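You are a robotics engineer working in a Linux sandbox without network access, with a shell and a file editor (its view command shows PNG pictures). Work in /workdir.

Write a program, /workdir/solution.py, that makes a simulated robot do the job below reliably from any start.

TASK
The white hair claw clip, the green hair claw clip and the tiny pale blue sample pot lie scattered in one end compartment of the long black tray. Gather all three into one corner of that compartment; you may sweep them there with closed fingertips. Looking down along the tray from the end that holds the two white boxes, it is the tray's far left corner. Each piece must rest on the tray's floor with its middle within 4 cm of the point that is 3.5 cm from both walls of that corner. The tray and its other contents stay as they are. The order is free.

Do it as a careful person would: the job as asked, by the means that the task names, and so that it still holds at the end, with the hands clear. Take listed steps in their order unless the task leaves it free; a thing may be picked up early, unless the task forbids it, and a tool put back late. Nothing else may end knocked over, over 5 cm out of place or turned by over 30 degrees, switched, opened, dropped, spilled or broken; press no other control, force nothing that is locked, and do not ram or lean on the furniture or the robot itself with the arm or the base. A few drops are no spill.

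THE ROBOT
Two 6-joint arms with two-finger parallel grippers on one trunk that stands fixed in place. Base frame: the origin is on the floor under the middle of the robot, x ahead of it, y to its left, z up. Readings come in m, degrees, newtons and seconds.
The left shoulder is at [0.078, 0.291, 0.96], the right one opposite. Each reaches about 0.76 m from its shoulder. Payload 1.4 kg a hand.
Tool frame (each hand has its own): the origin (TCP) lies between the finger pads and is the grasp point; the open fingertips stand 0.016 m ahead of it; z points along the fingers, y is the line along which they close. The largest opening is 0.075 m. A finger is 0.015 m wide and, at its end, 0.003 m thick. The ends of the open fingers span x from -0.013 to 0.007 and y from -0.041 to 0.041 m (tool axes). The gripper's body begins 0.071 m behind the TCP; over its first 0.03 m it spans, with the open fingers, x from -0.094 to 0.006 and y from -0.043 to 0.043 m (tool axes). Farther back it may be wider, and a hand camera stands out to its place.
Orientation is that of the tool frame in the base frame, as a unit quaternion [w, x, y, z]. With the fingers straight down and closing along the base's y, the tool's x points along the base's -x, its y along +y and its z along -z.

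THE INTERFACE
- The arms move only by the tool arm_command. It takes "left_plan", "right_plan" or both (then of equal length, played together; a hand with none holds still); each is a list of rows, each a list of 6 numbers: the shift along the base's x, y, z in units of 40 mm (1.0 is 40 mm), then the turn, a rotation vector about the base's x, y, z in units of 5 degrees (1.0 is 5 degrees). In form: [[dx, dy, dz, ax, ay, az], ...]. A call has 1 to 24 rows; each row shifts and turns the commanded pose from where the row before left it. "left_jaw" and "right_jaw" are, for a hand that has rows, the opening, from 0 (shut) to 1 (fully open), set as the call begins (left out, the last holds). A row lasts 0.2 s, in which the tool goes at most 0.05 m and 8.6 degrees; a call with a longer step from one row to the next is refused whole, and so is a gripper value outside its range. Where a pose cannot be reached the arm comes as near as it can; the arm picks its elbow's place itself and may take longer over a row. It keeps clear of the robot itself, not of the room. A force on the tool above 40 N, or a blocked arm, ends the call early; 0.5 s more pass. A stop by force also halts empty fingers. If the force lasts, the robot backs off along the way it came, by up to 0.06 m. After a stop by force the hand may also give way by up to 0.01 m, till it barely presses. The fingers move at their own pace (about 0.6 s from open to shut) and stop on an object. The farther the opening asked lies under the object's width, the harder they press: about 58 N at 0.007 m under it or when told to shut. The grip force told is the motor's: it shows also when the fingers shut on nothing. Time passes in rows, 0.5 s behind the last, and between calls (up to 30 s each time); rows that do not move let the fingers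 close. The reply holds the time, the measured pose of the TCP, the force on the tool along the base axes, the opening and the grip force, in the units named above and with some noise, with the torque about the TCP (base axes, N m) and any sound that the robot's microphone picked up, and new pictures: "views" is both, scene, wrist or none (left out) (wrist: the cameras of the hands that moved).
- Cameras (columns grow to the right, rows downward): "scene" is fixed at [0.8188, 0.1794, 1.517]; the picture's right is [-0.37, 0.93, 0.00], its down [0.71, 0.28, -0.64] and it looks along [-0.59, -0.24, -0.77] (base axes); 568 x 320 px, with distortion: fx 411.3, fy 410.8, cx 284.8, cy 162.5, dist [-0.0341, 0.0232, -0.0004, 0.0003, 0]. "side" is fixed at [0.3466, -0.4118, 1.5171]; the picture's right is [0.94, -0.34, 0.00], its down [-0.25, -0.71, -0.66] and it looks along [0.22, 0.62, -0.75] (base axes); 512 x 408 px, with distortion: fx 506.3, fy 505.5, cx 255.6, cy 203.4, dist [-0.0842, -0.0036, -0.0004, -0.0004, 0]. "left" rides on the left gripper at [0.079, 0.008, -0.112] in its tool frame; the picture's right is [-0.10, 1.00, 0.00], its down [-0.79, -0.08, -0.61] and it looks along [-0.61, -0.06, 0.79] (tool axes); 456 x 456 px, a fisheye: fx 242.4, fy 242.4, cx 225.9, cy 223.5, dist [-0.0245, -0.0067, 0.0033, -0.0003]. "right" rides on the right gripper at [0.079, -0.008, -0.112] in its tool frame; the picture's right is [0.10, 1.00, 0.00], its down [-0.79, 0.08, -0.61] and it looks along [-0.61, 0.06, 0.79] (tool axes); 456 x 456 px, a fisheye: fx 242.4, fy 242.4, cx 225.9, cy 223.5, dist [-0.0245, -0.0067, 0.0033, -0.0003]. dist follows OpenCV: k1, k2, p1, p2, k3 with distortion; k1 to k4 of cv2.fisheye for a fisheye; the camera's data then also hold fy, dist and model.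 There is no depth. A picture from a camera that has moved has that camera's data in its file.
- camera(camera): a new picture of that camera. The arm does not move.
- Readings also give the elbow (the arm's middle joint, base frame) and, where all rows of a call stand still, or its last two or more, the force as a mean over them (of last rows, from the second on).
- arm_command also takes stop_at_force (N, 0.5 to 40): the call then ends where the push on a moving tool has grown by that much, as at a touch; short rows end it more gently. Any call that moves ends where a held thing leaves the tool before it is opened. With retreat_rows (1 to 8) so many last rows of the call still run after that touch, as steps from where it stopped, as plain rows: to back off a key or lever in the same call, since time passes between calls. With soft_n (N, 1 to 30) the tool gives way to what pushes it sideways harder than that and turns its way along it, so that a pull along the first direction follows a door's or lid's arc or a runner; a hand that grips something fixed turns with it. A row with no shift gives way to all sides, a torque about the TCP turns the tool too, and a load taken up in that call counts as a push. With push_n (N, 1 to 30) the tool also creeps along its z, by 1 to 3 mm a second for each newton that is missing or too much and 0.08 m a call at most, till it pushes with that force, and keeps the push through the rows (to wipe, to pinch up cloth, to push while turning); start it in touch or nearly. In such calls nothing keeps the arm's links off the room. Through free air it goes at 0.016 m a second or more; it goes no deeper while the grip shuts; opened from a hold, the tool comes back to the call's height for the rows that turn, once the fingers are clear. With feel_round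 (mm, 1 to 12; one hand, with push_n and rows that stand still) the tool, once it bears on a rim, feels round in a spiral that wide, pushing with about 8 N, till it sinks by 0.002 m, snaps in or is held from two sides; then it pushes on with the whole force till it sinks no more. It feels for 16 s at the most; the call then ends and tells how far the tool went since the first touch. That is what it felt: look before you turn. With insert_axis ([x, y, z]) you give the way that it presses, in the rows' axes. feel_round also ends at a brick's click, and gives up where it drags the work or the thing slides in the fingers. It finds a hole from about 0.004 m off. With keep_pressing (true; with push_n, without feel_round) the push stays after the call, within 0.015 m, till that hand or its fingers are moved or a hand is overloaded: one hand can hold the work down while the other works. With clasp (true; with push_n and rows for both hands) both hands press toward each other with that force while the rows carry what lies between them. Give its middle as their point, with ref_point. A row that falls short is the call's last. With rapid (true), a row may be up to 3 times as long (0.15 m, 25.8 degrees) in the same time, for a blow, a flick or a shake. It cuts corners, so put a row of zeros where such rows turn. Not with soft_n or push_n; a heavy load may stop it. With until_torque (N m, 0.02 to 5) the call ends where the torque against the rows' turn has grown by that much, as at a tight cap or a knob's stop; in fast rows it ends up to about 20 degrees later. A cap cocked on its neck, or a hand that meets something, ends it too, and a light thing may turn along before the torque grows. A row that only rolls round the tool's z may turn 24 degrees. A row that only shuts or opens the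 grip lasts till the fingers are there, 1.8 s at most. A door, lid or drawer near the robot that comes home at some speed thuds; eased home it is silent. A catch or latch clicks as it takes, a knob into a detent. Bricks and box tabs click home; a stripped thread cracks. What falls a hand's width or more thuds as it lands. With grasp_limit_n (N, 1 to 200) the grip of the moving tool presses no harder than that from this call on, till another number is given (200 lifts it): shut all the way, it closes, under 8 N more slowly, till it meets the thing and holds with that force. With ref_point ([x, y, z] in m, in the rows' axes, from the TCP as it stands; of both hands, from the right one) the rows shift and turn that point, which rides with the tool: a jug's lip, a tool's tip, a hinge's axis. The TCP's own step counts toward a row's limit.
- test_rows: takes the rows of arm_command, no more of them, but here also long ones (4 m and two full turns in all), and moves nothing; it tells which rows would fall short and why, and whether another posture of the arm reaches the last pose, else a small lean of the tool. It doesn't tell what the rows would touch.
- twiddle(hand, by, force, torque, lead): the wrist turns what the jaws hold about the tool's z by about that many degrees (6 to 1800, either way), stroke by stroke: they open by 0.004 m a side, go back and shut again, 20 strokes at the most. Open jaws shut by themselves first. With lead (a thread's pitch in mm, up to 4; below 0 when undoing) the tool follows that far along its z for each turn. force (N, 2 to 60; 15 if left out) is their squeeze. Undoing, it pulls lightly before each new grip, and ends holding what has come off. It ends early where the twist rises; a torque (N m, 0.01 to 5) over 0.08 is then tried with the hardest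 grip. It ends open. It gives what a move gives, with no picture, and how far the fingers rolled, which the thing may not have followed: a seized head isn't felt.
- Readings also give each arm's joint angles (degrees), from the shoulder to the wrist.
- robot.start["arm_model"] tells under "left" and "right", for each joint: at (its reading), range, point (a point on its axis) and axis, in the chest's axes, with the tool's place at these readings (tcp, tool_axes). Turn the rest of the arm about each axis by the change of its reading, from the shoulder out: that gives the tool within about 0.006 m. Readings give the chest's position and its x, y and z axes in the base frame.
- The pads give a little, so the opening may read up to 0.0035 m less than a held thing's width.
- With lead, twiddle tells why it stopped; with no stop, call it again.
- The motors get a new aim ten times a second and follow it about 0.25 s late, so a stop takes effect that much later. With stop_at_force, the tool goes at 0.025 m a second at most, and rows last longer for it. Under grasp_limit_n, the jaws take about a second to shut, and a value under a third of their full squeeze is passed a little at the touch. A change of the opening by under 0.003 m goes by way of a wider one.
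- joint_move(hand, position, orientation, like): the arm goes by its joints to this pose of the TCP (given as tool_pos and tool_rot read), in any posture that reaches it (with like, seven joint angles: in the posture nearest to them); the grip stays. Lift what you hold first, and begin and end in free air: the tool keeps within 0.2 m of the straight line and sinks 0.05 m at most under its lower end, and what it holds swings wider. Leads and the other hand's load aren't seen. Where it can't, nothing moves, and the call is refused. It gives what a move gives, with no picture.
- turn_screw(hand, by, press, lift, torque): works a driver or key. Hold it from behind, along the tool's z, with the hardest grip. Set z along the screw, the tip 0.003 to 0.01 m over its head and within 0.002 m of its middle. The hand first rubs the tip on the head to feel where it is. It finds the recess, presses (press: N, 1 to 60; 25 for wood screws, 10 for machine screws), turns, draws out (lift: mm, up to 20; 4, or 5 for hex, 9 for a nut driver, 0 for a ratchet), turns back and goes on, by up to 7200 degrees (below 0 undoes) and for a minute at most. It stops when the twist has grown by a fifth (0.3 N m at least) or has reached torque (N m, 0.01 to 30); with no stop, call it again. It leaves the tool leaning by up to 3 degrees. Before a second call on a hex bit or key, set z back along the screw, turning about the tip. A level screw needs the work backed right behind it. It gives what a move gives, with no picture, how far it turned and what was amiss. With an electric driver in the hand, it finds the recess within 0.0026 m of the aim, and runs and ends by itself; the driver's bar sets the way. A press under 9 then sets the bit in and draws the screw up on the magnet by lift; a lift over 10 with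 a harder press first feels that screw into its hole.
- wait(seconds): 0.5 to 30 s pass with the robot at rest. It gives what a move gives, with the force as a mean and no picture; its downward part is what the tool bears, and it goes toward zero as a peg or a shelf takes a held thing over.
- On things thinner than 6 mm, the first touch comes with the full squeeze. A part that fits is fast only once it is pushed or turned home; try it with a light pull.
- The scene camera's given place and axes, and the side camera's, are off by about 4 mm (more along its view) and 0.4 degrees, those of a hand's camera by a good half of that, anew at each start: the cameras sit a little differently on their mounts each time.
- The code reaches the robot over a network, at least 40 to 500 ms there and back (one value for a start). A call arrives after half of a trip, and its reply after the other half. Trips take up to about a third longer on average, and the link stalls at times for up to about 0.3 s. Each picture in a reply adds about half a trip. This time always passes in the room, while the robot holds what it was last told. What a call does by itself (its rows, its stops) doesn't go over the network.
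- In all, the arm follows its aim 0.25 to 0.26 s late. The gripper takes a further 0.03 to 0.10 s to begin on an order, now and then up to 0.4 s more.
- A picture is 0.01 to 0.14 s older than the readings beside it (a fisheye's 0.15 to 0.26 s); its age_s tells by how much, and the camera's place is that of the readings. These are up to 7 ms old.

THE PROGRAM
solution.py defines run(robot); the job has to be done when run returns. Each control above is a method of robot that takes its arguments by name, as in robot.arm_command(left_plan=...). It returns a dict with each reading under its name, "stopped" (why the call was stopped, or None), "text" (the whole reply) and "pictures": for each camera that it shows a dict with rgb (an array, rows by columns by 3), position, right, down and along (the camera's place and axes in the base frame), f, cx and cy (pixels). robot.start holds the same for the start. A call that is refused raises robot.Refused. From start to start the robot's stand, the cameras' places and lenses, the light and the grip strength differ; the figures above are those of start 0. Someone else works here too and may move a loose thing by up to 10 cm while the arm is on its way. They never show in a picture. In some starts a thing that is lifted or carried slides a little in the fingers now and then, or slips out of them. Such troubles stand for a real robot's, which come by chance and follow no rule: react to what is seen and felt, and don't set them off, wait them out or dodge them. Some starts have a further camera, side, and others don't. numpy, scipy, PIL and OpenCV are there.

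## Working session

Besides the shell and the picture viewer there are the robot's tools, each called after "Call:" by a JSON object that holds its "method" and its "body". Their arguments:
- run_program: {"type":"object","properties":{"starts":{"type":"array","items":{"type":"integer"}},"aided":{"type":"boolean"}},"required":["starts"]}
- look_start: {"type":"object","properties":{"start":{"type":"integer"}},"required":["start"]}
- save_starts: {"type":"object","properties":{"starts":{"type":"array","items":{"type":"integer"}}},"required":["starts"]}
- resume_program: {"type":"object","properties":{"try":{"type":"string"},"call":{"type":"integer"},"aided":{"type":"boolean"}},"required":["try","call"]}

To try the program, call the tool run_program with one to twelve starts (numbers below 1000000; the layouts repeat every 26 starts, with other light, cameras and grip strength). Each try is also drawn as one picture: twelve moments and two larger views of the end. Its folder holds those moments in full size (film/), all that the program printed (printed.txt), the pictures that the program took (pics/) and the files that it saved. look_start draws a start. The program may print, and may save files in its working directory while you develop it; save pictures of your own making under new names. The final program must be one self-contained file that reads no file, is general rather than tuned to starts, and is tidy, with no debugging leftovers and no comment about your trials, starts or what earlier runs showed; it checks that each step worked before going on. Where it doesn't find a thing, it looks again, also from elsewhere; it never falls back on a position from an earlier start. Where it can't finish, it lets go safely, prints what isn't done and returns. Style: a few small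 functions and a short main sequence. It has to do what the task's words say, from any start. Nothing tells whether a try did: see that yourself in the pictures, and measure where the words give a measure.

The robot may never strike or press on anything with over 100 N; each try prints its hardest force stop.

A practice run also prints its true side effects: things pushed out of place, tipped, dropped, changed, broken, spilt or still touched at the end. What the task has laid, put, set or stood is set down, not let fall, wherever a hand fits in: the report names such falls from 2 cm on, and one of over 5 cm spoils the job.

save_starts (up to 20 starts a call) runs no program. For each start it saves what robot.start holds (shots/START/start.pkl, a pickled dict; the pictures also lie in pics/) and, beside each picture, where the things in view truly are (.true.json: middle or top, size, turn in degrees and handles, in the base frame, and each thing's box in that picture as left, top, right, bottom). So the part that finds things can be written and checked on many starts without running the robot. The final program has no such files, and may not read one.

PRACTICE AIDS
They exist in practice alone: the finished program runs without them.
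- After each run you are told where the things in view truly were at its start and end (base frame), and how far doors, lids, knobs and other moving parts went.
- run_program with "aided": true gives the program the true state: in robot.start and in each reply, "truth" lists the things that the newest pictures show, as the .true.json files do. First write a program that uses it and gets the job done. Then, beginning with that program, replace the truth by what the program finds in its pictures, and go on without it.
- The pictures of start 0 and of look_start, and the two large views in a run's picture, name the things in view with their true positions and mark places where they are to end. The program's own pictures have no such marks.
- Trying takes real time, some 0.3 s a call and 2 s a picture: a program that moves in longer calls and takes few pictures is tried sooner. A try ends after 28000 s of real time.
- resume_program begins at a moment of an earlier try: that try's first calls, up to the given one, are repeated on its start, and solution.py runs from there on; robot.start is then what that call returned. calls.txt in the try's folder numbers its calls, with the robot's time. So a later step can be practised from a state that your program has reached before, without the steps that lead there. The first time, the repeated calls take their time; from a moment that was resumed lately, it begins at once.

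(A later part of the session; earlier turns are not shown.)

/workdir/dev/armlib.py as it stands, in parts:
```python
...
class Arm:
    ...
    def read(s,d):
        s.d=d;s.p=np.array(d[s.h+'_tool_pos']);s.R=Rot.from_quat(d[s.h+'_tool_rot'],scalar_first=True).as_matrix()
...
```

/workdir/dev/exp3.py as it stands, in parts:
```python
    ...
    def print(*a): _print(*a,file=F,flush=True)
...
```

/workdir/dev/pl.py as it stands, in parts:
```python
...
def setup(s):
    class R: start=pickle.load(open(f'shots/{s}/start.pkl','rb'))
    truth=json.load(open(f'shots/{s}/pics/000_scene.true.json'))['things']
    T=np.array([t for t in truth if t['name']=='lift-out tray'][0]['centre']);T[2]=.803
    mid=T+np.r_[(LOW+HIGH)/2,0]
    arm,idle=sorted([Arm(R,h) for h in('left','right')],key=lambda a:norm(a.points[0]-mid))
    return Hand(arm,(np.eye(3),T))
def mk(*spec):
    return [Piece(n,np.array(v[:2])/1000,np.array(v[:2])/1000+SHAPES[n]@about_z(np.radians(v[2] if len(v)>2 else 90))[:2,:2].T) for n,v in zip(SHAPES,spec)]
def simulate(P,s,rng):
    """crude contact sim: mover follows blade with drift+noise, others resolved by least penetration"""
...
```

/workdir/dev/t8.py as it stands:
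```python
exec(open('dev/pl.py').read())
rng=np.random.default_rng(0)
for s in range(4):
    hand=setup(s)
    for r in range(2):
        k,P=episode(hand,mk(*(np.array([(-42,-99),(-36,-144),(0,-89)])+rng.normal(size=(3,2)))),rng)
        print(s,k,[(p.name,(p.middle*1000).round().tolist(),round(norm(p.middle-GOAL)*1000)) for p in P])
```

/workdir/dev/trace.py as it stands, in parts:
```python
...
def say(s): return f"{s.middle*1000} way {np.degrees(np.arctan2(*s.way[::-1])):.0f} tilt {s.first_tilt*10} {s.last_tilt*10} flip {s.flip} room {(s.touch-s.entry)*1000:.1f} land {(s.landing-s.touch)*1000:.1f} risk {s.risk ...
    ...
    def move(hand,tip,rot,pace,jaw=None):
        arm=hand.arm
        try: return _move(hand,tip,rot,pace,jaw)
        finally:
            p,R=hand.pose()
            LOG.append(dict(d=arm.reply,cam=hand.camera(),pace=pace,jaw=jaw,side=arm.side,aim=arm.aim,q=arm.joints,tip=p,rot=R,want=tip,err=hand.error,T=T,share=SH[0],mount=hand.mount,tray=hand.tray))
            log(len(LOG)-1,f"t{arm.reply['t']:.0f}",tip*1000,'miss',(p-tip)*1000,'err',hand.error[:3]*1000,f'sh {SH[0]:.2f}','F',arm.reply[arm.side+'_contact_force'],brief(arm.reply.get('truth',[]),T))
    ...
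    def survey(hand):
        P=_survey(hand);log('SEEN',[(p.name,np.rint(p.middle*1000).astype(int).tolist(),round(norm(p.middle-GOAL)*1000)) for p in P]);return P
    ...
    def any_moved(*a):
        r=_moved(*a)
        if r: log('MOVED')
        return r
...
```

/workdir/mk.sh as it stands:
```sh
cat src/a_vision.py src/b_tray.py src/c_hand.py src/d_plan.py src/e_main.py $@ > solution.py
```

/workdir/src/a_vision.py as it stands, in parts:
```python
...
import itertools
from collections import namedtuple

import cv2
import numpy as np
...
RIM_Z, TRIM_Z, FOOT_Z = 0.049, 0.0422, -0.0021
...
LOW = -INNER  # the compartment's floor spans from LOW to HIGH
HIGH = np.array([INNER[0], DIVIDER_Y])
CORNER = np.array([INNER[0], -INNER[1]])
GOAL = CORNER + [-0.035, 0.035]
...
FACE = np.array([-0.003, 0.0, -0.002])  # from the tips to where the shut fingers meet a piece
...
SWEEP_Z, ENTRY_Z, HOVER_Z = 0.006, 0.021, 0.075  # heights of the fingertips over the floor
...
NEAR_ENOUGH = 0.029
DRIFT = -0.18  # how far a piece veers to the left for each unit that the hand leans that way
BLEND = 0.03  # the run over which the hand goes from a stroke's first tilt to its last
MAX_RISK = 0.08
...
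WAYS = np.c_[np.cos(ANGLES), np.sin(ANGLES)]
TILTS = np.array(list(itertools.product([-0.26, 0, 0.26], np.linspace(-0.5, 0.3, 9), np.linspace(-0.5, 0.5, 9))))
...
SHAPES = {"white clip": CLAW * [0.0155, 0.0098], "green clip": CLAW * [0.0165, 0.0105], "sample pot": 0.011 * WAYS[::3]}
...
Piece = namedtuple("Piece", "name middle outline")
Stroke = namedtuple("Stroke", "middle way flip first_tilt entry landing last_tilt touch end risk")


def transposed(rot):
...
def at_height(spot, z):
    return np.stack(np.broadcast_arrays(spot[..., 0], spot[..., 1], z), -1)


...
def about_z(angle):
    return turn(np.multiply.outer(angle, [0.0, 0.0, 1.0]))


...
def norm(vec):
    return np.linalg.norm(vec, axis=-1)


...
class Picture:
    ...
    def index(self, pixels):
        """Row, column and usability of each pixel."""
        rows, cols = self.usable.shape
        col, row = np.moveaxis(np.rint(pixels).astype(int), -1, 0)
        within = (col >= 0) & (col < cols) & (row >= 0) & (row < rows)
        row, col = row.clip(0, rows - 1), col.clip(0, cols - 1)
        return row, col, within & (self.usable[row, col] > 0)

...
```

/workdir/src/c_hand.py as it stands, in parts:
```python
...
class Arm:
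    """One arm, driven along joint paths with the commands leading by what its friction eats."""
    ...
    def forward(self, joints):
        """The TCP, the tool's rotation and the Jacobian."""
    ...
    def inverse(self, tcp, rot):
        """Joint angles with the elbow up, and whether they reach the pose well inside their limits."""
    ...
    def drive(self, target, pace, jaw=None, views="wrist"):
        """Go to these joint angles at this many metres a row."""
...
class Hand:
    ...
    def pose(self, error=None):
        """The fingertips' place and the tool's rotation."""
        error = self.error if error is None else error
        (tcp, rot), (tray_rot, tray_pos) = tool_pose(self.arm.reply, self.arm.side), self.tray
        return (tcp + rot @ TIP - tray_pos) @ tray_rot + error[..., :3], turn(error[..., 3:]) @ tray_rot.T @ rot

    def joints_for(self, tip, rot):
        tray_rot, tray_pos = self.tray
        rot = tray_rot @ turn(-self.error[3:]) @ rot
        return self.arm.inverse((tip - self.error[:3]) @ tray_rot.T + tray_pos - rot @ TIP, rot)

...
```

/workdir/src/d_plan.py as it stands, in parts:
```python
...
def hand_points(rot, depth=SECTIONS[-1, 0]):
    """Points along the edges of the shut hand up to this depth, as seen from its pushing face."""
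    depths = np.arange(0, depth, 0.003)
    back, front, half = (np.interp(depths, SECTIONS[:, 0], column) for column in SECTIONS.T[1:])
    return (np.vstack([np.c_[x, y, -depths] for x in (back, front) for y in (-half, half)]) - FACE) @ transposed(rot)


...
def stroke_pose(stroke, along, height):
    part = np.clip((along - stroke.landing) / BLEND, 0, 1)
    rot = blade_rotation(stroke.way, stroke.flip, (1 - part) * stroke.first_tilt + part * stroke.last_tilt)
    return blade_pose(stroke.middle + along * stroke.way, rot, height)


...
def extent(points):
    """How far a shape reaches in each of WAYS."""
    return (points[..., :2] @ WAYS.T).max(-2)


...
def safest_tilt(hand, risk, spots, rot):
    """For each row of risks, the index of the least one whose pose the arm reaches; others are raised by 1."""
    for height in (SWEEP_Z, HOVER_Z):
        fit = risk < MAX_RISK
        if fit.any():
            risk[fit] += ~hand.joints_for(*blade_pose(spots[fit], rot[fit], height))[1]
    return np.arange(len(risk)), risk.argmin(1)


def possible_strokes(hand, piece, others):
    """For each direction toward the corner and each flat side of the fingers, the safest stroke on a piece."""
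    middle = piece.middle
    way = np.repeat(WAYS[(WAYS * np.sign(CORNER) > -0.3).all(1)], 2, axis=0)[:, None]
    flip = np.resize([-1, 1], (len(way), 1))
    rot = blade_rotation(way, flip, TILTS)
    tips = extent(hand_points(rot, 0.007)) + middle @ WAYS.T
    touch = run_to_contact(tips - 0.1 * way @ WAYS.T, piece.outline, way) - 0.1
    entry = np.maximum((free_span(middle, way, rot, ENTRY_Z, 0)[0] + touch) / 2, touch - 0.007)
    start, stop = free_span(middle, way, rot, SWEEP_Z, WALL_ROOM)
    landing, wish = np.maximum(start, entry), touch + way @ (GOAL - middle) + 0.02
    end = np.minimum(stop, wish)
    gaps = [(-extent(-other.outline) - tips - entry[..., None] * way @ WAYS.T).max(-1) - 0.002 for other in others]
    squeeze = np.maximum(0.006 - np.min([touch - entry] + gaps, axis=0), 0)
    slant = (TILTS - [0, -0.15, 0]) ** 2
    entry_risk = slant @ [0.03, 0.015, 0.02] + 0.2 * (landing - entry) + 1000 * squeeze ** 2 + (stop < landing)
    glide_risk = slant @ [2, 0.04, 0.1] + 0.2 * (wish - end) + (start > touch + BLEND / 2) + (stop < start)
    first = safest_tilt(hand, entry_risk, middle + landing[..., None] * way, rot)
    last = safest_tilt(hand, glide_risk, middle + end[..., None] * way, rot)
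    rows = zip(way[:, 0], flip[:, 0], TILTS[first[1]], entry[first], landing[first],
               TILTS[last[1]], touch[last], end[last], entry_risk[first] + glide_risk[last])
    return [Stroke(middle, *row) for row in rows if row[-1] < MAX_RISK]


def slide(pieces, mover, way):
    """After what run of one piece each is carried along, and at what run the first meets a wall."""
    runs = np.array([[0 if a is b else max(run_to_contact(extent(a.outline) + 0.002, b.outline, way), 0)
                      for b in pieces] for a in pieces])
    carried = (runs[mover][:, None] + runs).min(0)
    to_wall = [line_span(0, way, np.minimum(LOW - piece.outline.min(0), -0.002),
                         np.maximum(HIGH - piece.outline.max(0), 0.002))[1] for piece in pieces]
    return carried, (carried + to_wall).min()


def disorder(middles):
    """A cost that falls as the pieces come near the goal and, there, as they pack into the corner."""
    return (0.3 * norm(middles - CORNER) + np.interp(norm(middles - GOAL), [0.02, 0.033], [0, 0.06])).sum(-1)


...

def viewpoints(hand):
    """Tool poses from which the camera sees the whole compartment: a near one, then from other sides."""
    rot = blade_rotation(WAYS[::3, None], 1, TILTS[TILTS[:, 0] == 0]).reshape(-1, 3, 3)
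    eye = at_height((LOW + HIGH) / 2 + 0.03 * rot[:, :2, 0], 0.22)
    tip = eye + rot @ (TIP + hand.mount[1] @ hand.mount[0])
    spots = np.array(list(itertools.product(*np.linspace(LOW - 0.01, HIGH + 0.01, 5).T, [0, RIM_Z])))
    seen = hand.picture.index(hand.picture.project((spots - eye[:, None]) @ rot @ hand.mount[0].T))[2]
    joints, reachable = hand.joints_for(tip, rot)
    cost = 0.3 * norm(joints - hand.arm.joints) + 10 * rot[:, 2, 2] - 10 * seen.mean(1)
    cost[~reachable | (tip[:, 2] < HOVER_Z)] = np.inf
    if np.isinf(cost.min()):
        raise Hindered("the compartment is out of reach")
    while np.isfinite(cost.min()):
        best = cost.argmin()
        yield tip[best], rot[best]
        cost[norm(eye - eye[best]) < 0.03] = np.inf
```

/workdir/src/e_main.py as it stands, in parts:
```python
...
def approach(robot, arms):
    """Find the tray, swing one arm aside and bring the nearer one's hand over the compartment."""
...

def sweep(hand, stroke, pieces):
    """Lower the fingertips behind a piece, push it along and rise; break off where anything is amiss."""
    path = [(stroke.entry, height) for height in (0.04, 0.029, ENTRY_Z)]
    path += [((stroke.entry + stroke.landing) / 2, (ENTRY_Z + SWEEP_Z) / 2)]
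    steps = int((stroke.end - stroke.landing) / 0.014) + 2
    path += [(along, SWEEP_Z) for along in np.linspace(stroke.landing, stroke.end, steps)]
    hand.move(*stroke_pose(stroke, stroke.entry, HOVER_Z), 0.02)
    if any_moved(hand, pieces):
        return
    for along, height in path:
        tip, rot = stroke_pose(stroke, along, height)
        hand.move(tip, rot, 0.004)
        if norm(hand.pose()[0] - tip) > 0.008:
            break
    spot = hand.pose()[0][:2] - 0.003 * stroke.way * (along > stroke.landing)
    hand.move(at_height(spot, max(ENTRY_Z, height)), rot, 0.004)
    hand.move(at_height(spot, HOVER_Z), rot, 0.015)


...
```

```bash
cd /workdir && python - <<'E'
p='src/d_plan.py';s=open(p).read()
a=s.index("def disorder(");b=s.index("def viewpoints")
s=s[:a]+'''def strays(pieces, limit=NEAR_ENOUGH):
    return [i for i, piece in enumerate(pieces) if norm(piece.middle - GOAL) > limit]


def disorder(pieces):
    """A cost that falls as the pieces come near the goal and, there, as they pack into the corner."""
    middles = np.array([piece.middle for piece in pieces])
    return (0.3 * norm(middles - CORNER) + np.interp(norm(middles - GOAL), [0.02, 0.033], [0, 0.06])).sum()


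def outcomes(hand, pieces, mover):
    """Each stroke on one piece at each length that does some good, with the pieces as it leaves them."""
    for stroke in possible_strokes(hand, pieces[mover], pieces[:mover] + pieces[mover + 1:]):
        way = about_z(DRIFT * stroke.last_tilt[2])[:2, :2] @ stroke.way
        carried, jam = slide(pieces, mover, way)
        for run in np.arange(max(stroke.landing - stroke.touch, 0.006), min(stroke.end - stroke.touch, jam - 0.006), 0.003):
            moved = (run - carried).clip(0)
            after = [Piece(p.name, p.middle + d * way, p.outline + d * way) for p, d in zip(pieces, moved)]
            risk = stroke.risk + 0.6 * (moved.sum() - run)
            if disorder(after) < disorder(pieces):
                yield Outcome(risk + disorder(after), stroke._replace(end=stroke.touch + run, risk=risk), mover, after)


def plan_stroke(hand, pieces):
    """The best stroke that brings a stray piece in, else the first of the best two; None if there is none."""
    def cost_of_two(first):
        return first.stroke.risk + min((second.cost for second in outcomes(hand, first.after, first.mover)), default=1)

    plans = sorted((plan for mover in strays(pieces) for plan in outcomes(hand, pieces, mover)), key=lambda p: p.cost)
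    if not plans:
        return None
    if len(strays(plans[0].after, NEAR_ENOUGH - 0.003)) < len(strays(pieces, NEAR_ENOUGH - 0.003)):
        return plans[0].stroke
    by_place = {(plan.mover, *np.rint(plan.after[plan.mover].middle / 0.012)): plan for plan in reversed(plans)}
    return min(sorted(by_place.values(), key=lambda plan: plan.stroke.risk)[:16], key=cost_of_two).stroke


'''+s[b:]
open(p,'w').write(s)
p='src/a_vision.py';s=open(p).read()
s=s.replace('''touch end risk")
''','''touch end risk")
Outcome = namedtuple("Outcome", "cost stroke mover after")
''')
open(p,'w').write(s)
E
sh mk.sh dev/trace.py; python dev/t8.py
```

```text
   [ -0.5 -88.6] way -50 tilt [ 0.   1.  -2.5] [ 0.  -2.  -1.2] flip 1 room 5.8 land -5.3 risk 6 -> [  49.6 -148.4] 3.3
   [ -35.4 -143.9] way -10 tilt [0.  1.  1.2] [ 0.  -2.   1.2] flip -1 room 7.3 land -6.3 risk 3 -> [  26.7 -154.8] 2.1
   [-41.9 -99.1] way -10 tilt [0.  1.  3.8] [ 0.  -2.   2.5] flip 1 room 4.5 land -2.0 risk 14 -> [  37.9 -113.2] 1.0
0 3 [('white clip', [32.0, -123.0], 16), ('green clip', [22.0, -158.0], 22), ('sample pot', [53.0, -144.0], 21)]
   [  1.  -89.1] way -55 tilt [ 0.   1.  -1.2] [ 0.  -2.  -1.2] flip 1 room 5.6 land -2.6 risk 5 -> [  45.8 -153. ] 3.1
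   [ -36.3 -143.6] way -10 tilt [0.  1.  1.2] [ 0.  -2.   1.2] flip -1 room 6.9 land -5.3 risk 4 -> [  25.7 -154.5] 2.1
   [-42.7 -99.5] way -10 tilt [0.  1.  3.8] [ 0.  -2.   2.5] flip 1 room 4.1 land -1.2 risk 16 -> [  40.  -114.1] 0.9
0 3 [('white clip', [36.0, -120.0], 20), ('green clip', [24.0, -153.0], 17), ('sample pot', [48.0, -146.0], 17)]
   [ -36.2 -143.5] way -5 tilt [ 0.   1.  -1.2] [ 0. -2.  0.] flip -1 room 7.0 land -4.9 risk 2 -> [  47.5 -150.8] 2.9
   [  0.2 -88.6] way -75 tilt [-2.6  2.  -1.2] [ 0.  -2.  -2.5] flip -1 room 6.4 land -6.2 risk 12 -> [  16.5 -149.5] 2.0
   [-43.  -99.2] way 5 tilt [ 0.   2.  -1.2] [ 0. -2.  0.] flip 1 room 5.2 land -4.8 risk 7 -> [  4.8 -95. ] 17.8
   [  3.5 -92.6] way -40 tilt [ 0.   1.  -2.5] [ 0.  -2.  -3.8] flip -1 room 8.4 land 1.0 risk 18 -> [  35.7 -119.6] 1.2
1 4 [('white clip', [37.0, -118.0], 22), ('green clip', [44.0, -153.0], 17), ('sample pot', [21.0, -143.0], 12)]
   [ -35.6 -145.2] way -5 tilt [0.  0.  1.2] [ 0. -2.  0.] flip -1 room 6.4 land -3.2 risk 2 -> [  48.  -152.5] 3.8
   [ -0.  -88.3] way -75 tilt [-2.6  2.  -1.2] [ 0.  -2.  -2.5] flip -1 room 6.3 land -5.9 risk 13 -> [  17.1 -152.1] 2.5
   [-40.2 -97.7] way -20 tilt [ 2.6  1.  -2.5] [ 0.   0.  -3.8] flip -1 room 3.5 land 0.9 risk 26 -> [  30.3 -123.3] 1.1
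1 3 [('white clip', [27.0, -118.0], 22), ('green clip', [46.0, -157.0], 21), ('sample pot', [20.0, -146.0], 14)]
   [ -36.3 -142.4] way 5 tilt [ 0.   0.  -1.2] [ 0.  -3.  -1.2] flip -1 room 5.2 land -1.5 risk 5 -> [  50.4 -134.8] 3.0
   [  1.3 -88.4] way -75 tilt [ 0.   2.  -3.8] [ 0.  -1.  -3.8] flip -1 room 5.2 land -5.2 risk 22 -> [  20.  -157.9] 2.2
   [-42.5 -98.7] way -90 tilt [ 0.   3.  -1.2] [ 0.   1.  -1.2] flip -1 room 7.7 land -7.7 risk 7 -> [ -42.5 -125.7] 9.4
   [ -43.2 -121.7] way -25 tilt [ 2.6  1.  -3.8] [ 0.  2. -5.] flip -1 room -0.2 land 8.9 risk 66 -> [ -32.4 -126.7] 12.2
   [ -31. -126.] way 5 tilt [0. 0. 0.] [ 0. -3.  0.] flip 1 room 7.5 land -5.7 risk 2 -> [  28.8 -120.8] 1.5
2 5 [('white clip', [26.0, -123.0], 18), ('green clip', [49.0, -141.0], 16), ('sample pot', [26.0, -152.0], 14)]
   [ -35.4 -142.7] way 5 tilt [ 0.   0.  -1.2] [ 0.  -3.  -1.2] flip -1 room 5.6 land -2.4 risk 4 -> [  51.3 -135.1] 3.0
   [ -0.8 -87.3] way -70 tilt [-2.6  1.  -3.8] [ 0.  -1.  -3.8] flip -1 room 5.3 land -1.6 risk 24 -> [  24.9 -157.8] 2.0
   [-43.3 -98.4] way -80 tilt [-2.6  2.  -1.2] [ 0.   2.  -1.2] flip -1 room 6.5 land 16.9 risk 16 -> [ -38.8 -123.9] 9.8
   [ -38.8 -119.9] way -5 tilt [ 2.6  0.  -3.8] [ 0. -2. -5.] flip -1 room 4.4 land -1.4 risk 32 -> [  23.9 -125.4] 0.8
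2 4 [('white clip', [23.0, -123.0], 19), ('green clip', [52.0, -134.0], 20), ('sample pot', [27.0, -155.0], 17)]
   [ -35.1 -145.3] way -5 tilt [ 0.   1.  -1.2] [ 0. -3.  0.] flip -1 room 7.4 land -5.8 risk 2 -> [  45.6 -152.3] 2.9
   [ -0.7 -88.4] way -75 tilt [ 0.   2.  -3.8] [ 0.   0.  -2.5] flip -1 room 5.1 land -5.1 risk 15 -> [  14.  -143.4] 2.0
   [ -42.2 -100.1] way 10 tilt [ 0.   1.  -1.2] [ 0.  -2.  -1.2] flip 1 room 4.3 land -0.2 risk 11 -> [  5.1 -91.7] 16.5
   [  0.7 -90.3] way -40 tilt [ 0.   0.  -3.8] [ 0.  -2.  -3.8] flip -1 room 8.1 land -0.7 risk 19 -> [  37.5 -121.1] 1.0
3 4 [('white clip', [39.0, -117.0], 24), ('green clip', [43.0, -157.0], 20), ('sample pot', [16.0, -140.0], 17)]
   [ -35.9 -145.4] way -5 tilt [ 0.   1.  -1.2] [ 0. -3.  0.] flip -1 room 7.0 land -5.0 risk 3 -> [  47.8 -152.7] 3.1
   [ -0.1 -89.8] way -75 tilt [ 0.   1.  -3.8] [ 0.   0.  -2.5] flip -1 room 5.4 land -3.1 risk 13 -> [  16.9 -153.5] 2.2
   [-41.2 -98.2] way -80 tilt [ 0.   2.  -1.2] [ 0.  -1.  -1.2] flip -1 room 7.5 land -7.2 risk 4 -> [ -36.5 -124.7] 17.5
   [ -35.5 -124.6] way 5 tilt [ 0.   0.  -1.2] [ 0.  -3.  -1.2] flip -1 room 5.9 land -3.0 risk 4 -> [  30.2 -118.8] 1.1
3 4 [('white clip', [30.0, -115.0], 25), ('green clip', [45.0, -157.0], 22), ('sample pot', [16.0, -149.0], 19)]
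```

```bash
cd /workdir && python - <<'E'
p='src/d_plan.py';s=open(p).read()
a=s.index("    landing, wish = ");b=s.index("def slide")
s=s[:a]+'''    landing = np.maximum(start, entry)
    gaps = [(-extent(-other.outline) - tips - entry[..., None] * way @ WAYS.T).max(-1) - 0.002 for other in others]
    squeeze = np.maximum(0.006 - np.min([touch - entry] + gaps, axis=0), 0)
    slant = (TILTS - [0, -0.15, 0]) ** 2
    entry_risk = slant @ [0.03, 0.015, 0.02] + 0.2 * (landing - entry) + 1000 * squeeze ** 2 + (stop < landing)
    first = safest_tilt(hand, entry_risk, middle + landing[..., None] * way, rot)
    for past_goal in (0.02, -0.01):
        wish = touch + way @ (GOAL - middle) + past_goal
        end = np.minimum(stop, wish)
        cramped = start > np.minimum(stop, landing[first][:, None] + BLEND - 0.002)
        glide_risk = slant @ [2, 0.04, 0.1] + 0.2 * (wish - end) + cramped
        last = safest_tilt(hand, glide_risk, middle + end[..., None] * way, rot)
        rows = zip(way[:, 0], flip[:, 0], TILTS[first[1]], entry[first], landing[first],
                   TILTS[last[1]], touch[last], end[last], entry_risk[first] + glide_risk[last])
        yield from (Stroke(middle, *row) for row in rows if row[-1] < MAX_RISK)


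'''+s[b:]
s=s.replace("for height in (SWEEP_Z, HOVER_Z):","for height in (HOVER_Z, SWEEP_Z):")
open(p,'w').write(s)
E
sh mk.sh dev/trace.py; cat > dev/t17.py <<'E'
exec(open('dev/pl.py').read())
for s in range(4):
  hand=setup(s);P=mk((-42,-99),(48,-150),(22,-150));print(s)
  print(' '.join(f"{round(np.degrees(np.arctan2(o.way[1],o.way[0])))}{'+' if o.flip>0 else ''}:{round(o.risk*1000)}" for o in possible_strokes(hand,P[0],P[1:])))
import cProfile,pstats
cProfile.run('list(outcomes(hand,P,0))','/tmp/prof');pstats.Stats('/tmp/prof').sort_stats('cumtime').print_stats(14)
E
python dev/t17.py | cut -c1-600
```

```text
0
0+:6 5+:9 10+:9 15+:8 -105:3 -100:2 -95:2 -90:2 -85:2 -80:3 -75:4 -70:5 -65:8 -60:14 -55:27 -55+:26 -50:33 -50+:20 -45:29 -45+:21 -40:28 -40+:20 -35:28 -35+:13 -30:27 -30+:18 -25:24 -25+:16 -20:11 -20+:10 -15:29 -15+:9 -10:15 -10+:9 -5:10 -5+:7 0+:6 5+:8 10+:8 15+:7 -105:2 -100:2 -95:2 -90:2 -85:2 -80:3 -75:3 -70:5 -65:7 -60:14 -55:26 -55+:24 -50:33 -50+:18 -45:28 -45+:18 -40:27 -40+:18 -35:27 -35+:11 -30:26 -30+:12 -25:23 -25+:11 -20:11 -20+:7 -15:29 -15+:7 -10:14 -10+:8 -5+:6
1
0:8 0+:16 5:8 5+:5 10:14 10+:9 15:14 15+:10 -105:3 -100:3 -95:3 -90:2 -85:2 -80:4 -75:5 -70:8 -65:8 -60:10 -55:16 -50:22 -45:20 -40:17 -35:21 -30:18 -25:14 -20:13 -15:11 -10:10 -5:13 0:7 0+:17 5:8 5+:5 10:10 10+:9 15:9 15+:10 -105:4 -100:4 -95:3 -90:3 -85:3 -80:4 -75:5 -70:6 -65:7 -60:10 -55:15 -50:21 -45:19 -40:17 -35:21 -30:18 -25:14 -20:12 -15:10 -10:9 -5:12
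2
0:18 0+:20 5:16 5+:13 10:19 10+:15 15:21 15+:16 -105:9 -100:12 -95:9 -90:7 -85:13 -80:15 -75:17 -70:19 -65:26 -60:43 -55:44 -50:56 -45:50 -40:53 -35:46 -30:45 -25:38 -20:29 -15:22 -10:26 -5:25 0:14 0+:21 5:12 5+:12 10:16 10+:14 15:15 15+:15 -105:10 -100:10 -95:10 -90:10 -85:16 -80:16 -75:16 -70:17 -65:23 -60:41 -55:42 -50:54 -45:48 -40:52 -35:45 -30:35 -25:28 -20:24 -15:17 -10:18 -5:21
3
0:11 5:14 5+:15 10:14 10+:9 15:16 15+:10 -105:5 -100:5 -95:5 -90:5 -85:4 -80:4 -75:6 -70:7 -65:11 -60:24 -55:27 -50:38 -45:35 -40:32 -35:25 -30:28 -25:23 -20:26 -15:18 -10:16 -5:15 0:9 5:8 5+:21 10:10 10+:9 15:10 15+:10 -105:6 -100:6 -95:6 -90:5 -85:5 -80:5 -75:6 -70:7 -65:11 -60:22 -55:25 -50:36 -45:33 -40:31 -35:22 -30:24 -25:19 -20:15 -15:13 -10:11 -5:14
Wed Dec 23 04:46:41 2026    /tmp/prof

         175076 function calls in 1.357 seconds

   Ordered by: cumulative time
   List reduced from 155 to 14 due to restriction <14>

   ncalls  tottime  percall  cumtime  percall filename:lineno(function)
        1    0.000    0.000    1.359    1.359 {built-in method builtins.exec}
        1    0.002    0.002    1.359    1.359 <string>:1(<module>)
     1037    0.026    0.000    1.357    0.001 <string>:617(outcomes)
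       57    0.016    0.000    1.183    0.021 <string>:570(possible_strokes)
        3    0.002    0.001    0.577    0.192 <string>:561(safest_tilt)
        6    0.002    0.000    0.569    0.095 <string>:461(joints_for)
        6    0.056    0.009    0.567    0.095 <string>:407(inverse)
        2    0.101    0.051    0.436    0.218 <string>:540(free_span)
    12893    0.344    0.000    0.344    0.000 {method 'reduce' of 'numpy.ufunc' objects}
       72    0.066    0.001    0.297    0.004 <string>:395(forward)
     1355    0.001    0.000    0.166    0.000 {method 'max' of 'numpy.ndarray' objects}
      797    0.001    0.000    0.153    0.000 {method 'min' of 'numpy.ndarray' objects}
```

```bash
cd /workdir && cat >> dev/pl.py <<'E'
def clearance(hand,s):
    c=[];ok=[]
    for a,z in [(s.entry,ENTRY_Z)]+[(a,SWEEP_Z) for a in np.linspace(s.landing,s.end,25)]:
        tip,rot=stroke_pose(s,a,z);H=hand_points(rot)+rot@FACE+tip;H=H[H[:,2]<RIM_Z+0.002]
        c.append(min((H[:,:2]-LOW).min(),(HIGH-H[:,:2]).min()));q,r=hand.joints_for(tip,rot);ok.append(np.degrees(min((q-hand.arm.limits[0]).min(),(hand.arm.limits[1]-q).min())))
    return min(c)*1000,min(ok)
STATS=[]
def episode(hand,P,rng,verbose=True):
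    for k in range(10):
        t=time.time();s=plan_stroke(hand,P)
        if s is None: break
        c=clearance(hand,s);STATS.append([*c,s.risk*1000,(s.touch-s.entry)*1000])
        if verbose or c[0]<2.5 or c[1]<-2: print('  ',say(s),round(time.time()-t,1),'clear %.1f lim %.0f'%c)
        P=simulate(P,s,rng)
    return k,P
E
cat > dev/t18.py <<'E'
exec(open('dev/pl.py').read())
rng=np.random.default_rng(1);H=[setup(s) for s in range(4)]
for e in range(32):
    while True:
        spec=[(-42,-99),(-36,-144),(0,-89)];spec[e%3]=(*rng.uniform(LOW,HIGH)*1000,90+rng.normal()*30);P=mk(*spec)
        if all((p.outline>LOW).all() and (p.outline<HIGH).all() for p in P) and all((extent(a.outline)+extent(-b.outline)).min()<0 for a,b in itertools.combinations(P,2)): break
    k,Q=episode(H[e%4],P,rng,False)
    print(e%4,P[e%3].name,np.round(spec[e%3]),k,[((p.middle*1000).round().tolist(),round(norm(p.middle-GOAL)*1000)) for p in Q],'FAIL' if strays(Q,0.036) else '',flush=True)
E
export OMP_NUM_THREADS=1 OPENBLAS_NUM_THREADS=1; python dev/t18.py > /tmp/t18.txt & python dev/t8.py; wait; cat /tmp/t18.txt
```

```text
   [ -35.4 -143.9] way -10 tilt [0.  1.  1.2] [ 0. -3.  0.] flip -1 room 7.5 land -6.5 risk 2 -> [  38.5 -156.9] 3.9 clear 4.7 lim 0
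   [ -0.5 -88.6] way -40 tilt [ 0.   0.  -1.2] [ 0. -3.  0.] flip 1 room 6.4 land -1.9 risk 3 -> [  40.8 -123.3] 2.3 clear 3.8 lim 16
   [-41.9 -99.1] way -35 tilt [2.6 1.  3.8] [ 0. -2.  0.] flip 1 room 4.4 land 10.8 risk 12 -> [  16.1 -139.7] 1.4 clear 3.8 lim 15
0 3 [('white clip', [10.0, -143.0], 23), ('green clip', [38.0, -153.0], 14), ('sample pot', [36.0, -123.0], 17)]
   [ -36.3 -143.6] way -10 tilt [0.  1.  1.2] [ 0. -3.  0.] flip -1 room 7.0 land -5.5 risk 2 -> [  37.5 -156.6] 3.9 clear 4.7 lim 0
   [  1.  -89.1] way -40 tilt [ 0.   0.  -1.2] [ 0. -3.  0.] flip 1 room 6.8 land -2.6 risk 3 -> [  42.4 -123.8] 2.8 clear 4.0 lim 16
   [-42.7 -99.5] way -35 tilt [2.6 1.  3.8] [ 0. -2.  0.] flip 1 room 3.9 land 10.1 risk 14 -> [  14.7 -139.7] 1.4 clear 3.3 lim 15
0 3 [('white clip', [11.0, -140.0], 22), ('green clip', [34.0, -152.0], 13), ('sample pot', [42.0, -121.0], 21)]
   [ -36.2 -143.5] way -5 tilt [ 0.   1.  -1.2] [ 0. -2.  0.] flip -1 room 7.0 land -4.9 risk 2 -> [  47.5 -150.8] 3.7 clear 4.8 lim 18
   [  0.2 -88.6] way -75 tilt [-2.6  2.  -1.2] [ 0.  -2.  -2.5] flip -1 room 6.4 land -6.2 risk 12 -> [  16.5 -149.5] 2.8 clear 4.0 lim 16
   [-43.  -99.2] way -15 tilt [ 2.6  1.  -2.5] [ 0.  -2.  -1.2] flip -1 room 3.4 land 0.9 risk 19 -> [  23.6 -117.1] 1.3 clear 3.4 lim 20
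   [  23.8 -111.7] way -100 tilt [ 0.   2.  -2.5] [ 0.   1.  -1.2] flip -1 room 7.7 land -7.7 risk 13 -> [  21.7 -123.6] 1.6 clear 15.1 lim 18
1 4 [('white clip', [22.0, -124.0], 19), ('green clip', [44.0, -153.0], 17), ('sample pot', [19.0, -151.0], 18)]
   [ -35.6 -145.2] way -5 tilt [0.  0.  1.2] [ 0. -2.  0.] flip -1 room 6.4 land -3.2 risk 2 -> [  48.  -152.5] 4.0 clear 4.0 lim 12
   [-40.2 -97.7] way -40 tilt [ 2.6  3.  -2.5] [ 0.  -2.  -1.2] flip -1 room 5.1 land -0.9 risk 11 -> [  19.6 -147.8] 2.7 clear 3.7 lim 14
   [ -0.  -88.3] way -40 tilt [ 0.   0.  -3.8] [ 0.  -2.  -2.5] flip -1 room 7.3 land 0.7 risk 11 -> [  43.7 -125. ] 1.5 clear 4.0 lim 29
1 3 [('white clip', [18.0, -142.0], 15), ('green clip', [46.0, -157.0], 21), ('sample pot', [41.0, -121.0], 20)]
   [ -36.3 -142.4] way 0 tilt [ 0.   0.  -1.2] [ 0. -4.  0.] flip -1 room 6.0 land -2.5 risk 4 -> [  50.7 -142.4] 3.6 clear 4.0 lim 16
   [  1.3 -88.4] way -75 tilt [ 0.   2.  -3.8] [ 0.  -1.  -3.8] flip -1 room 5.2 land -5.2 risk 23 -> [  20.  -157.9] 2.7 clear 4.0 lim 14
   [-42.5 -98.7] way -20 tilt [ 2.6  0.  -2.5] [ 0.  -4.  -1.2] flip -1 room 1.2 land 8.1 risk 26 -> [  27.1 -124. ] 1.5 clear 1.8 lim 20
2 3 [('white clip', [23.0, -125.0], 18), ('green clip', [48.0, -150.0], 19), ('sample pot', [26.0, -152.0], 14)]
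   [ -35.8 -144.6] way 0 tilt [ 0.   0.  -1.2] [ 0.  -3.  -1.2] flip -1 room 6.0 land -2.8 risk 4 -> [  51.2 -144.6] 3.8 clear 4.0 lim 17
   [-42. -97.] way -35 tilt [ 2.6  1.  -3.8] [ 0.  -2.  -2.5] flip -1 room 0.9 land 11.7 risk 73 -> [  19.2 -139.8] 2.8 clear 0.4 lim 23
   [  1.2 -89.6] way -75 tilt [ 0.   2.  -3.8] [ 0.  -1.  -3.8] flip -1 room 5.8 land -5.8 risk 34 -> [  11.3 -127.2] 1.6 clear 4.6 lim 14
2 3 [('white clip', [30.0, -145.0], 6), ('green clip', [52.0, -148.0], 21), ('sample pot', [14.0, -128.0], 23)]
   [ -35.  -143.8] way -5 tilt [ 0.   0.  -1.2] [ 0. -3.  0.] flip -1 room 5.9 land -1.8 risk 3 -> [  48.7 -151.2] 4.0 clear 4.0 lim 22
   [-42.7 -98.8] way -35 tilt [ 2.6  3.  -3.8] [ 0.  -2.  -2.5] flip -1 room 3.4 land 2.7 risk 56 -> [  21.2 -143.5] 2.6 clear 1.9 lim 18
   [ -0.6 -90.3] way -35 tilt [ 0.   0.  -3.8] [ 0.  -2.  -3.8] flip -1 room 7.4 land -4.3 risk 18 -> [  43.6 -121.3] 1.5 clear 4.0 lim 30
3 3 [('white clip', [19.0, -138.0], 14), ('green clip', [47.0, -156.0], 22), ('sample pot', [41.0, -118.0], 23)]
   [ -36.6 -143.9] way 0 tilt [0. 0. 0.] [ 0. -3.  0.] flip -1 room 5.9 land -2.3 risk 2 -> [  50.4 -143.9] 3.9 clear 4.0 lim 14
   [ -0.1 -88.8] way -75 tilt [ 0.   2.  -3.8] [ 0.   0.  -2.5] flip -1 room 5.3 land -5.3 risk 14 -> [  17.8 -155.4] 2.6 clear 4.2 lim 9
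   [-44.3 -98.6] way -20 tilt [ 2.6  2.  -3.8] [ 0.  -3.  -1.2] flip -1 room 3.2 land 1.4 risk 22 -> [  26.2 -124.3] 1.4 clear 2.5 lim 16
3 3 [('white clip', [27.0, -120.0], 20), ('green clip', [46.0, -142.0], 14), ('sample pot', [22.0, -153.0], 17)]
0 white clip [  45. -129.  101.] 2 [([46.0, -129.0], 17), ([24.0, -154.0], 17), ([24.0, -120.0], 22)] 
1 green clip [ -40. -145.   90.] 3 [([15.0, -156.0], 24), ([50.0, -146.0], 18), ([31.0, -123.0], 16)] 
2 sample pot [   4. -123.   95.] 4 [([15.0, -147.0], 19), ([37.0, -153.0], 14), ([22.0, -120.0], 22)] 
   [-41.9 -84.4] way -40 tilt [ 2.6  3.  -3.8] [ 0.  -2.  -2.5] flip -1 room 4.4 land 2.2 risk 58 -> [  17.9 -134.5] 3.8 clear 2.0 lim 21
3 white clip [-42. -84.  75.] 3 [([46.0, -143.0], 14), ([10.0, -144.0], 23), ([37.0, -119.0], 21)] 
0 green clip [  46. -143.   76.] 2 [([18.0, -140.0], 15), ([48.0, -145.0], 16), ([37.0, -119.0], 20)] 
1 sample pot [ -10. -108.   98.] 3 [([27.0, -122.0], 19), ([9.0, -144.0], 24), ([51.0, -117.0], 29)] 
2 white clip [  18. -132.   47.] 2 [([43.0, -138.0], 10), ([11.0, -143.0], 22), ([30.0, -121.0], 19)] 
3 green clip [   6. -152.   45.] 3 [([36.0, -146.0], 8), ([11.0, -157.0], 28), ([37.0, -119.0], 21)] 
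   [ -22.3 -149.3] way -5 tilt [0.  1.  2.5] [ 0.  -2.   1.2] flip -1 room 8.0 land -8.0 risk 13 -> [  19.6 -152.9] 1.7 clear 12.5 lim -2
0 sample pot [  22. -123.  110.] 3 [([18.0, -156.0], 22), ([39.0, -150.0], 12), ([24.0, -122.0], 20)] 
1 white clip [ -25. -110.  106.] 3 [([26.0, -119.0], 22), ([18.0, -154.0], 21), ([47.0, -144.0], 15)] 
2 green clip [  39. -141.   83.] 2 [([25.0, -113.0], 28), ([41.0, -142.0], 8), ([15.0, -145.0], 19)] 
   [-42. -99.] way -35 tilt [ 2.6  3.  -3.8] [ 0.  -3.  -1.2] flip -1 room 3.6 land 2.1 risk 28 -> [  12.1 -136.9] 1.5 clear 2.3 lim 18
3 sample pot [  26. -116.   71.] 2 [([14.0, -130.0], 21), ([47.0, -150.0], 18), ([33.0, -116.0], 23)] 
0 white clip [  19. -132.   93.] 2 [([45.0, -140.0], 12), ([18.0, -154.0], 20), ([30.0, -117.0], 23)] 
1 green clip [  -8. -151.  105.] 3 [([16.0, -124.0], 23), ([39.0, -155.0], 16), ([42.0, -119.0], 22)] 
   [ -43. -151.] way 15 tilt [-2.6  0.  -1.2] [ 0. -2.  0.] flip -1 room 0.7 land 9.7 risk 57 -> [  12.7 -136.1] 1.2 clear 1.4 lim 19
2 sample pot [  -3. -160.   41.] 3 [([12.0, -139.0], 21), ([33.0, -137.0], 3), ([43.0, -164.0], 26)] 
3 white clip [  24. -110.   77.] 7 [([43.0, -117.0], 25), ([9.0, -155.0], 29), ([21.0, -129.0], 16)] 
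0 green clip [ -32. -142.   42.] 3 [([16.0, -136.0], 17), ([39.0, -149.0], 11), ([38.0, -119.0], 21)] 
   [ -5.  -75.2] way -20 tilt [-2.6  2.  -5. ] [ 0.  -1.  -3.8] flip -1 room 2.9 land 7.8 risk 49 -> [ 47.4 -94.2] 18.0 clear 0.4 lim 31
   [ 45.  -92.6] way -100 tilt [ 0.   2.  -3.8] [ 0.   0.  -2.5] flip -1 room 6.0 land -3.5 risk 17 -> [  40.4 -119.2] 1.3 clear 4.0 lim -8
1 sample pot [ -5. -75. 103.] 4 [([20.0, -125.0], 20), ([44.0, -152.0], 16), ([43.0, -116.0], 26)] 
2 white clip [ 42. -86.  82.] 4 [([49.0, -86.0], 56), ([47.0, -142.0], 14), ([23.0, -153.0], 17)] FAIL
   [-42. -99.] way -35 tilt [ 2.6  3.  -3.8] [ 0.  -3.  -1.2] flip -1 room 3.6 land 2.1 risk 48 -> [  14.5 -138.6] 3.8 clear 2.3 lim 18
3 green clip [  -0. -127.   72.] 2 [([13.0, -136.0], 21), ([36.0, -146.0], 8), ([41.0, -119.0], 22)] 
0 sample pot [  20. -109.   71.] 5 [([26.0, -131.0], 11), ([6.0, -144.0], 27), ([47.0, -124.0], 21)] 
   [-29.4 -81.9] way -35 tilt [-2.6  3.  -3.8] [ 0.  -1.  -2.5] flip -1 room 2.7 land 3.1 risk 38 -> [  29.5 -123.2] 1.2 clear 0.8 lim 32
1 white clip [-29. -82. 124.] 3 [([28.0, -113.0], 27), ([46.0, -151.0], 17), ([22.0, -151.0], 16)] 
2 green clip [  38. -143.  108.] 3 [([36.0, -116.0], 24), ([41.0, -149.0], 12), ([12.0, -138.0], 21)] 
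3 sample pot [  -8. -125.   88.] 4 [([23.0, -116.0], 25), ([20.0, -154.0], 19), ([45.0, -128.0], 17)] 
0 white clip [  -3. -131.  136.] 3 [([19.0, -121.0], 23), ([19.0, -154.0], 20), ([46.0, -115.0], 28)] 
1 green clip [  -5. -144.   82.] 5 [([15.0, -118.0], 28), ([14.0, -152.0], 22), ([53.0, -141.0], 20)] 
   [-42. -99.] way -25 tilt [ 2.6  1.  -3.8] [ 0.  -4.  -1.2] flip -1 room 2.1 land 6.5 risk 56 -> [  18.3 -127.1] 1.3 clear 1.8 lim 20
2 sample pot [  -8. -128.   68.] 2 [([17.0, -125.0], 22), ([32.0, -152.0], 13), ([38.0, -118.0], 22)] 
3 white clip [  41. -102.  103.] 5 [([49.0, -113.0], 30), ([46.0, -147.0], 16), ([20.0, -152.0], 18)] 
0 green clip [  56. -157.   92.] 2 [([34.0, -149.0], 9), ([56.0, -157.0], 29), ([40.0, -118.0], 23)] 
1 sample pot [  30. -130.   96.] 3 [([33.0, -117.0], 22), ([19.0, -150.0], 17), ([49.0, -136.0], 16)] 
2 white clip [ -17. -123.   98.] 3 [([54.0, -124.0], 26), ([13.0, -144.0], 20), ([32.0, -115.0], 25)] 
   [-42. -99.] way -35 tilt [ 2.6  3.  -3.8] [ 0.  -3.  -1.2] flip -1 room 3.6 land 2.1 risk 33 -> [  14.5 -138.6] 2.9 clear 2.3 lim 18
3 green clip [  24. -127.   79.] 2 [([11.0, -139.0], 22), ([43.0, -138.0], 11), ([28.0, -118.0], 22)] 
```

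```bash
cd /workdir && python - <<'E'
p='src/d_plan.py';s=open(p).read()
s=s.replace("""    return (0.3 * norm(middles - CORNER) + np.interp(norm(middles - GOAL), [0.02, 0.033], [0, 0.06])).sum()
""","""    loose = np.interp(norm(middles - CORNER), [0, 0.08, 0.2], [0, 0.024, 0.03])
    return (loose + np.interp(norm(middles - GOAL), [0.02, 0.033], [0, 0.06])).sum()
""")
s=s.replace("0.6 * (moved.sum() - run)","1.2 * (moved.sum() - run)")
open(p,'w').write(s)
p='src/a_vision.py';s=open(p).read()
s=s.replace("from collections import namedtuple\n","from collections import namedtuple\nfrom contextlib import suppress\n")
open(p,'w').write(s)
p='src/e_main.py';s=open(p).read()
a=s.index("def sweep(")
s=s[:a]+'''def sweep(hand, stroke):
    """Lower the fingertips behind a piece, push it along and rise; break off where they are held up."""
    path = [(stroke.entry, height) for height in (0.04, 0.029, ENTRY_Z)]
    path += [((stroke.entry + stroke.landing) / 2, (ENTRY_Z + SWEEP_Z) / 2)]
    steps = int((stroke.end - stroke.landing) / 0.014) + 2
    path += [(along, SWEEP_Z) for along in np.linspace(stroke.landing, stroke.end, steps)]
    for along, height in path:
        tip, rot = stroke_pose(stroke, along, height)
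        hand.move(tip, rot, 0.004)
        if norm(hand.pose()[0] - tip) > 0.008:
            break
    spot = hand.pose()[0][:2] - 0.003 * stroke.way * (along > stroke.landing)
    hand.move(at_height(spot, max(ENTRY_Z, height)), rot, 0.004)
    hand.move(at_height(spot, HOVER_Z), rot, 0.015)


def gather(hand):
    """Look and sweep by turns; gives the names of the pieces that the last look doesn't show in the corner."""
    pieces, looked_twice = survey(hand), False
    for _ in range(12):
        stroke = plan_stroke(hand, pieces)
        if stroke is None:
            break
        hand.move(*stroke_pose(stroke, stroke.entry, HOVER_Z), 0.02)
        looked_twice = not looked_twice and any_moved(hand, pieces)
        if not looked_twice:
            sweep(hand, stroke)
        pieces = survey(hand)
    return set(SHAPES) - {piece.name for piece in pieces if norm(piece.middle - GOAL) < 0.036}


def withdraw(arm):
    """Raise the hand out of the tray and take the arm back to where it started."""
    tcp, rot, _ = arm.forward(arm.joints)
    with suppress(Hindered):
        arm.drive(arm.inverse(at_height(tcp, min(tcp[2] + 0.08, arm.tcp[2])), rot)[0], 0.01)
        arm.drive(arm.zero, 0.03)


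def run(robot):
    arms = [Arm(robot, side) for side in ("left", "right")]
    missing = set(SHAPES)
    for _ in range(3):
        try:
            missing = gather(approach(robot, arms))
        except Hindered as trouble:
            print(f"Backing off: {trouble}.")
        if not missing:
            print("Done: all three pieces lie in the corner.")
            return
        for arm in arms:
            withdraw(arm)
    print(f"Not done. Not seen in the corner: {', '.join(sorted(missing))}.")
'''
open(p,'w').write(s)
E
sh mk.sh dev/trace.py; cat > dev/sm.sh <<'E'
for d in "$@"; do echo == $d; grep -E "^(SEEN|STROKE|MOVED)" $d/trace.txt | sed "s/[a-z]* clip//g; s/sample pot//; s/'',//g; s/  */ /g" | cut -c1-170; done
E
```

```text
(no output)
```

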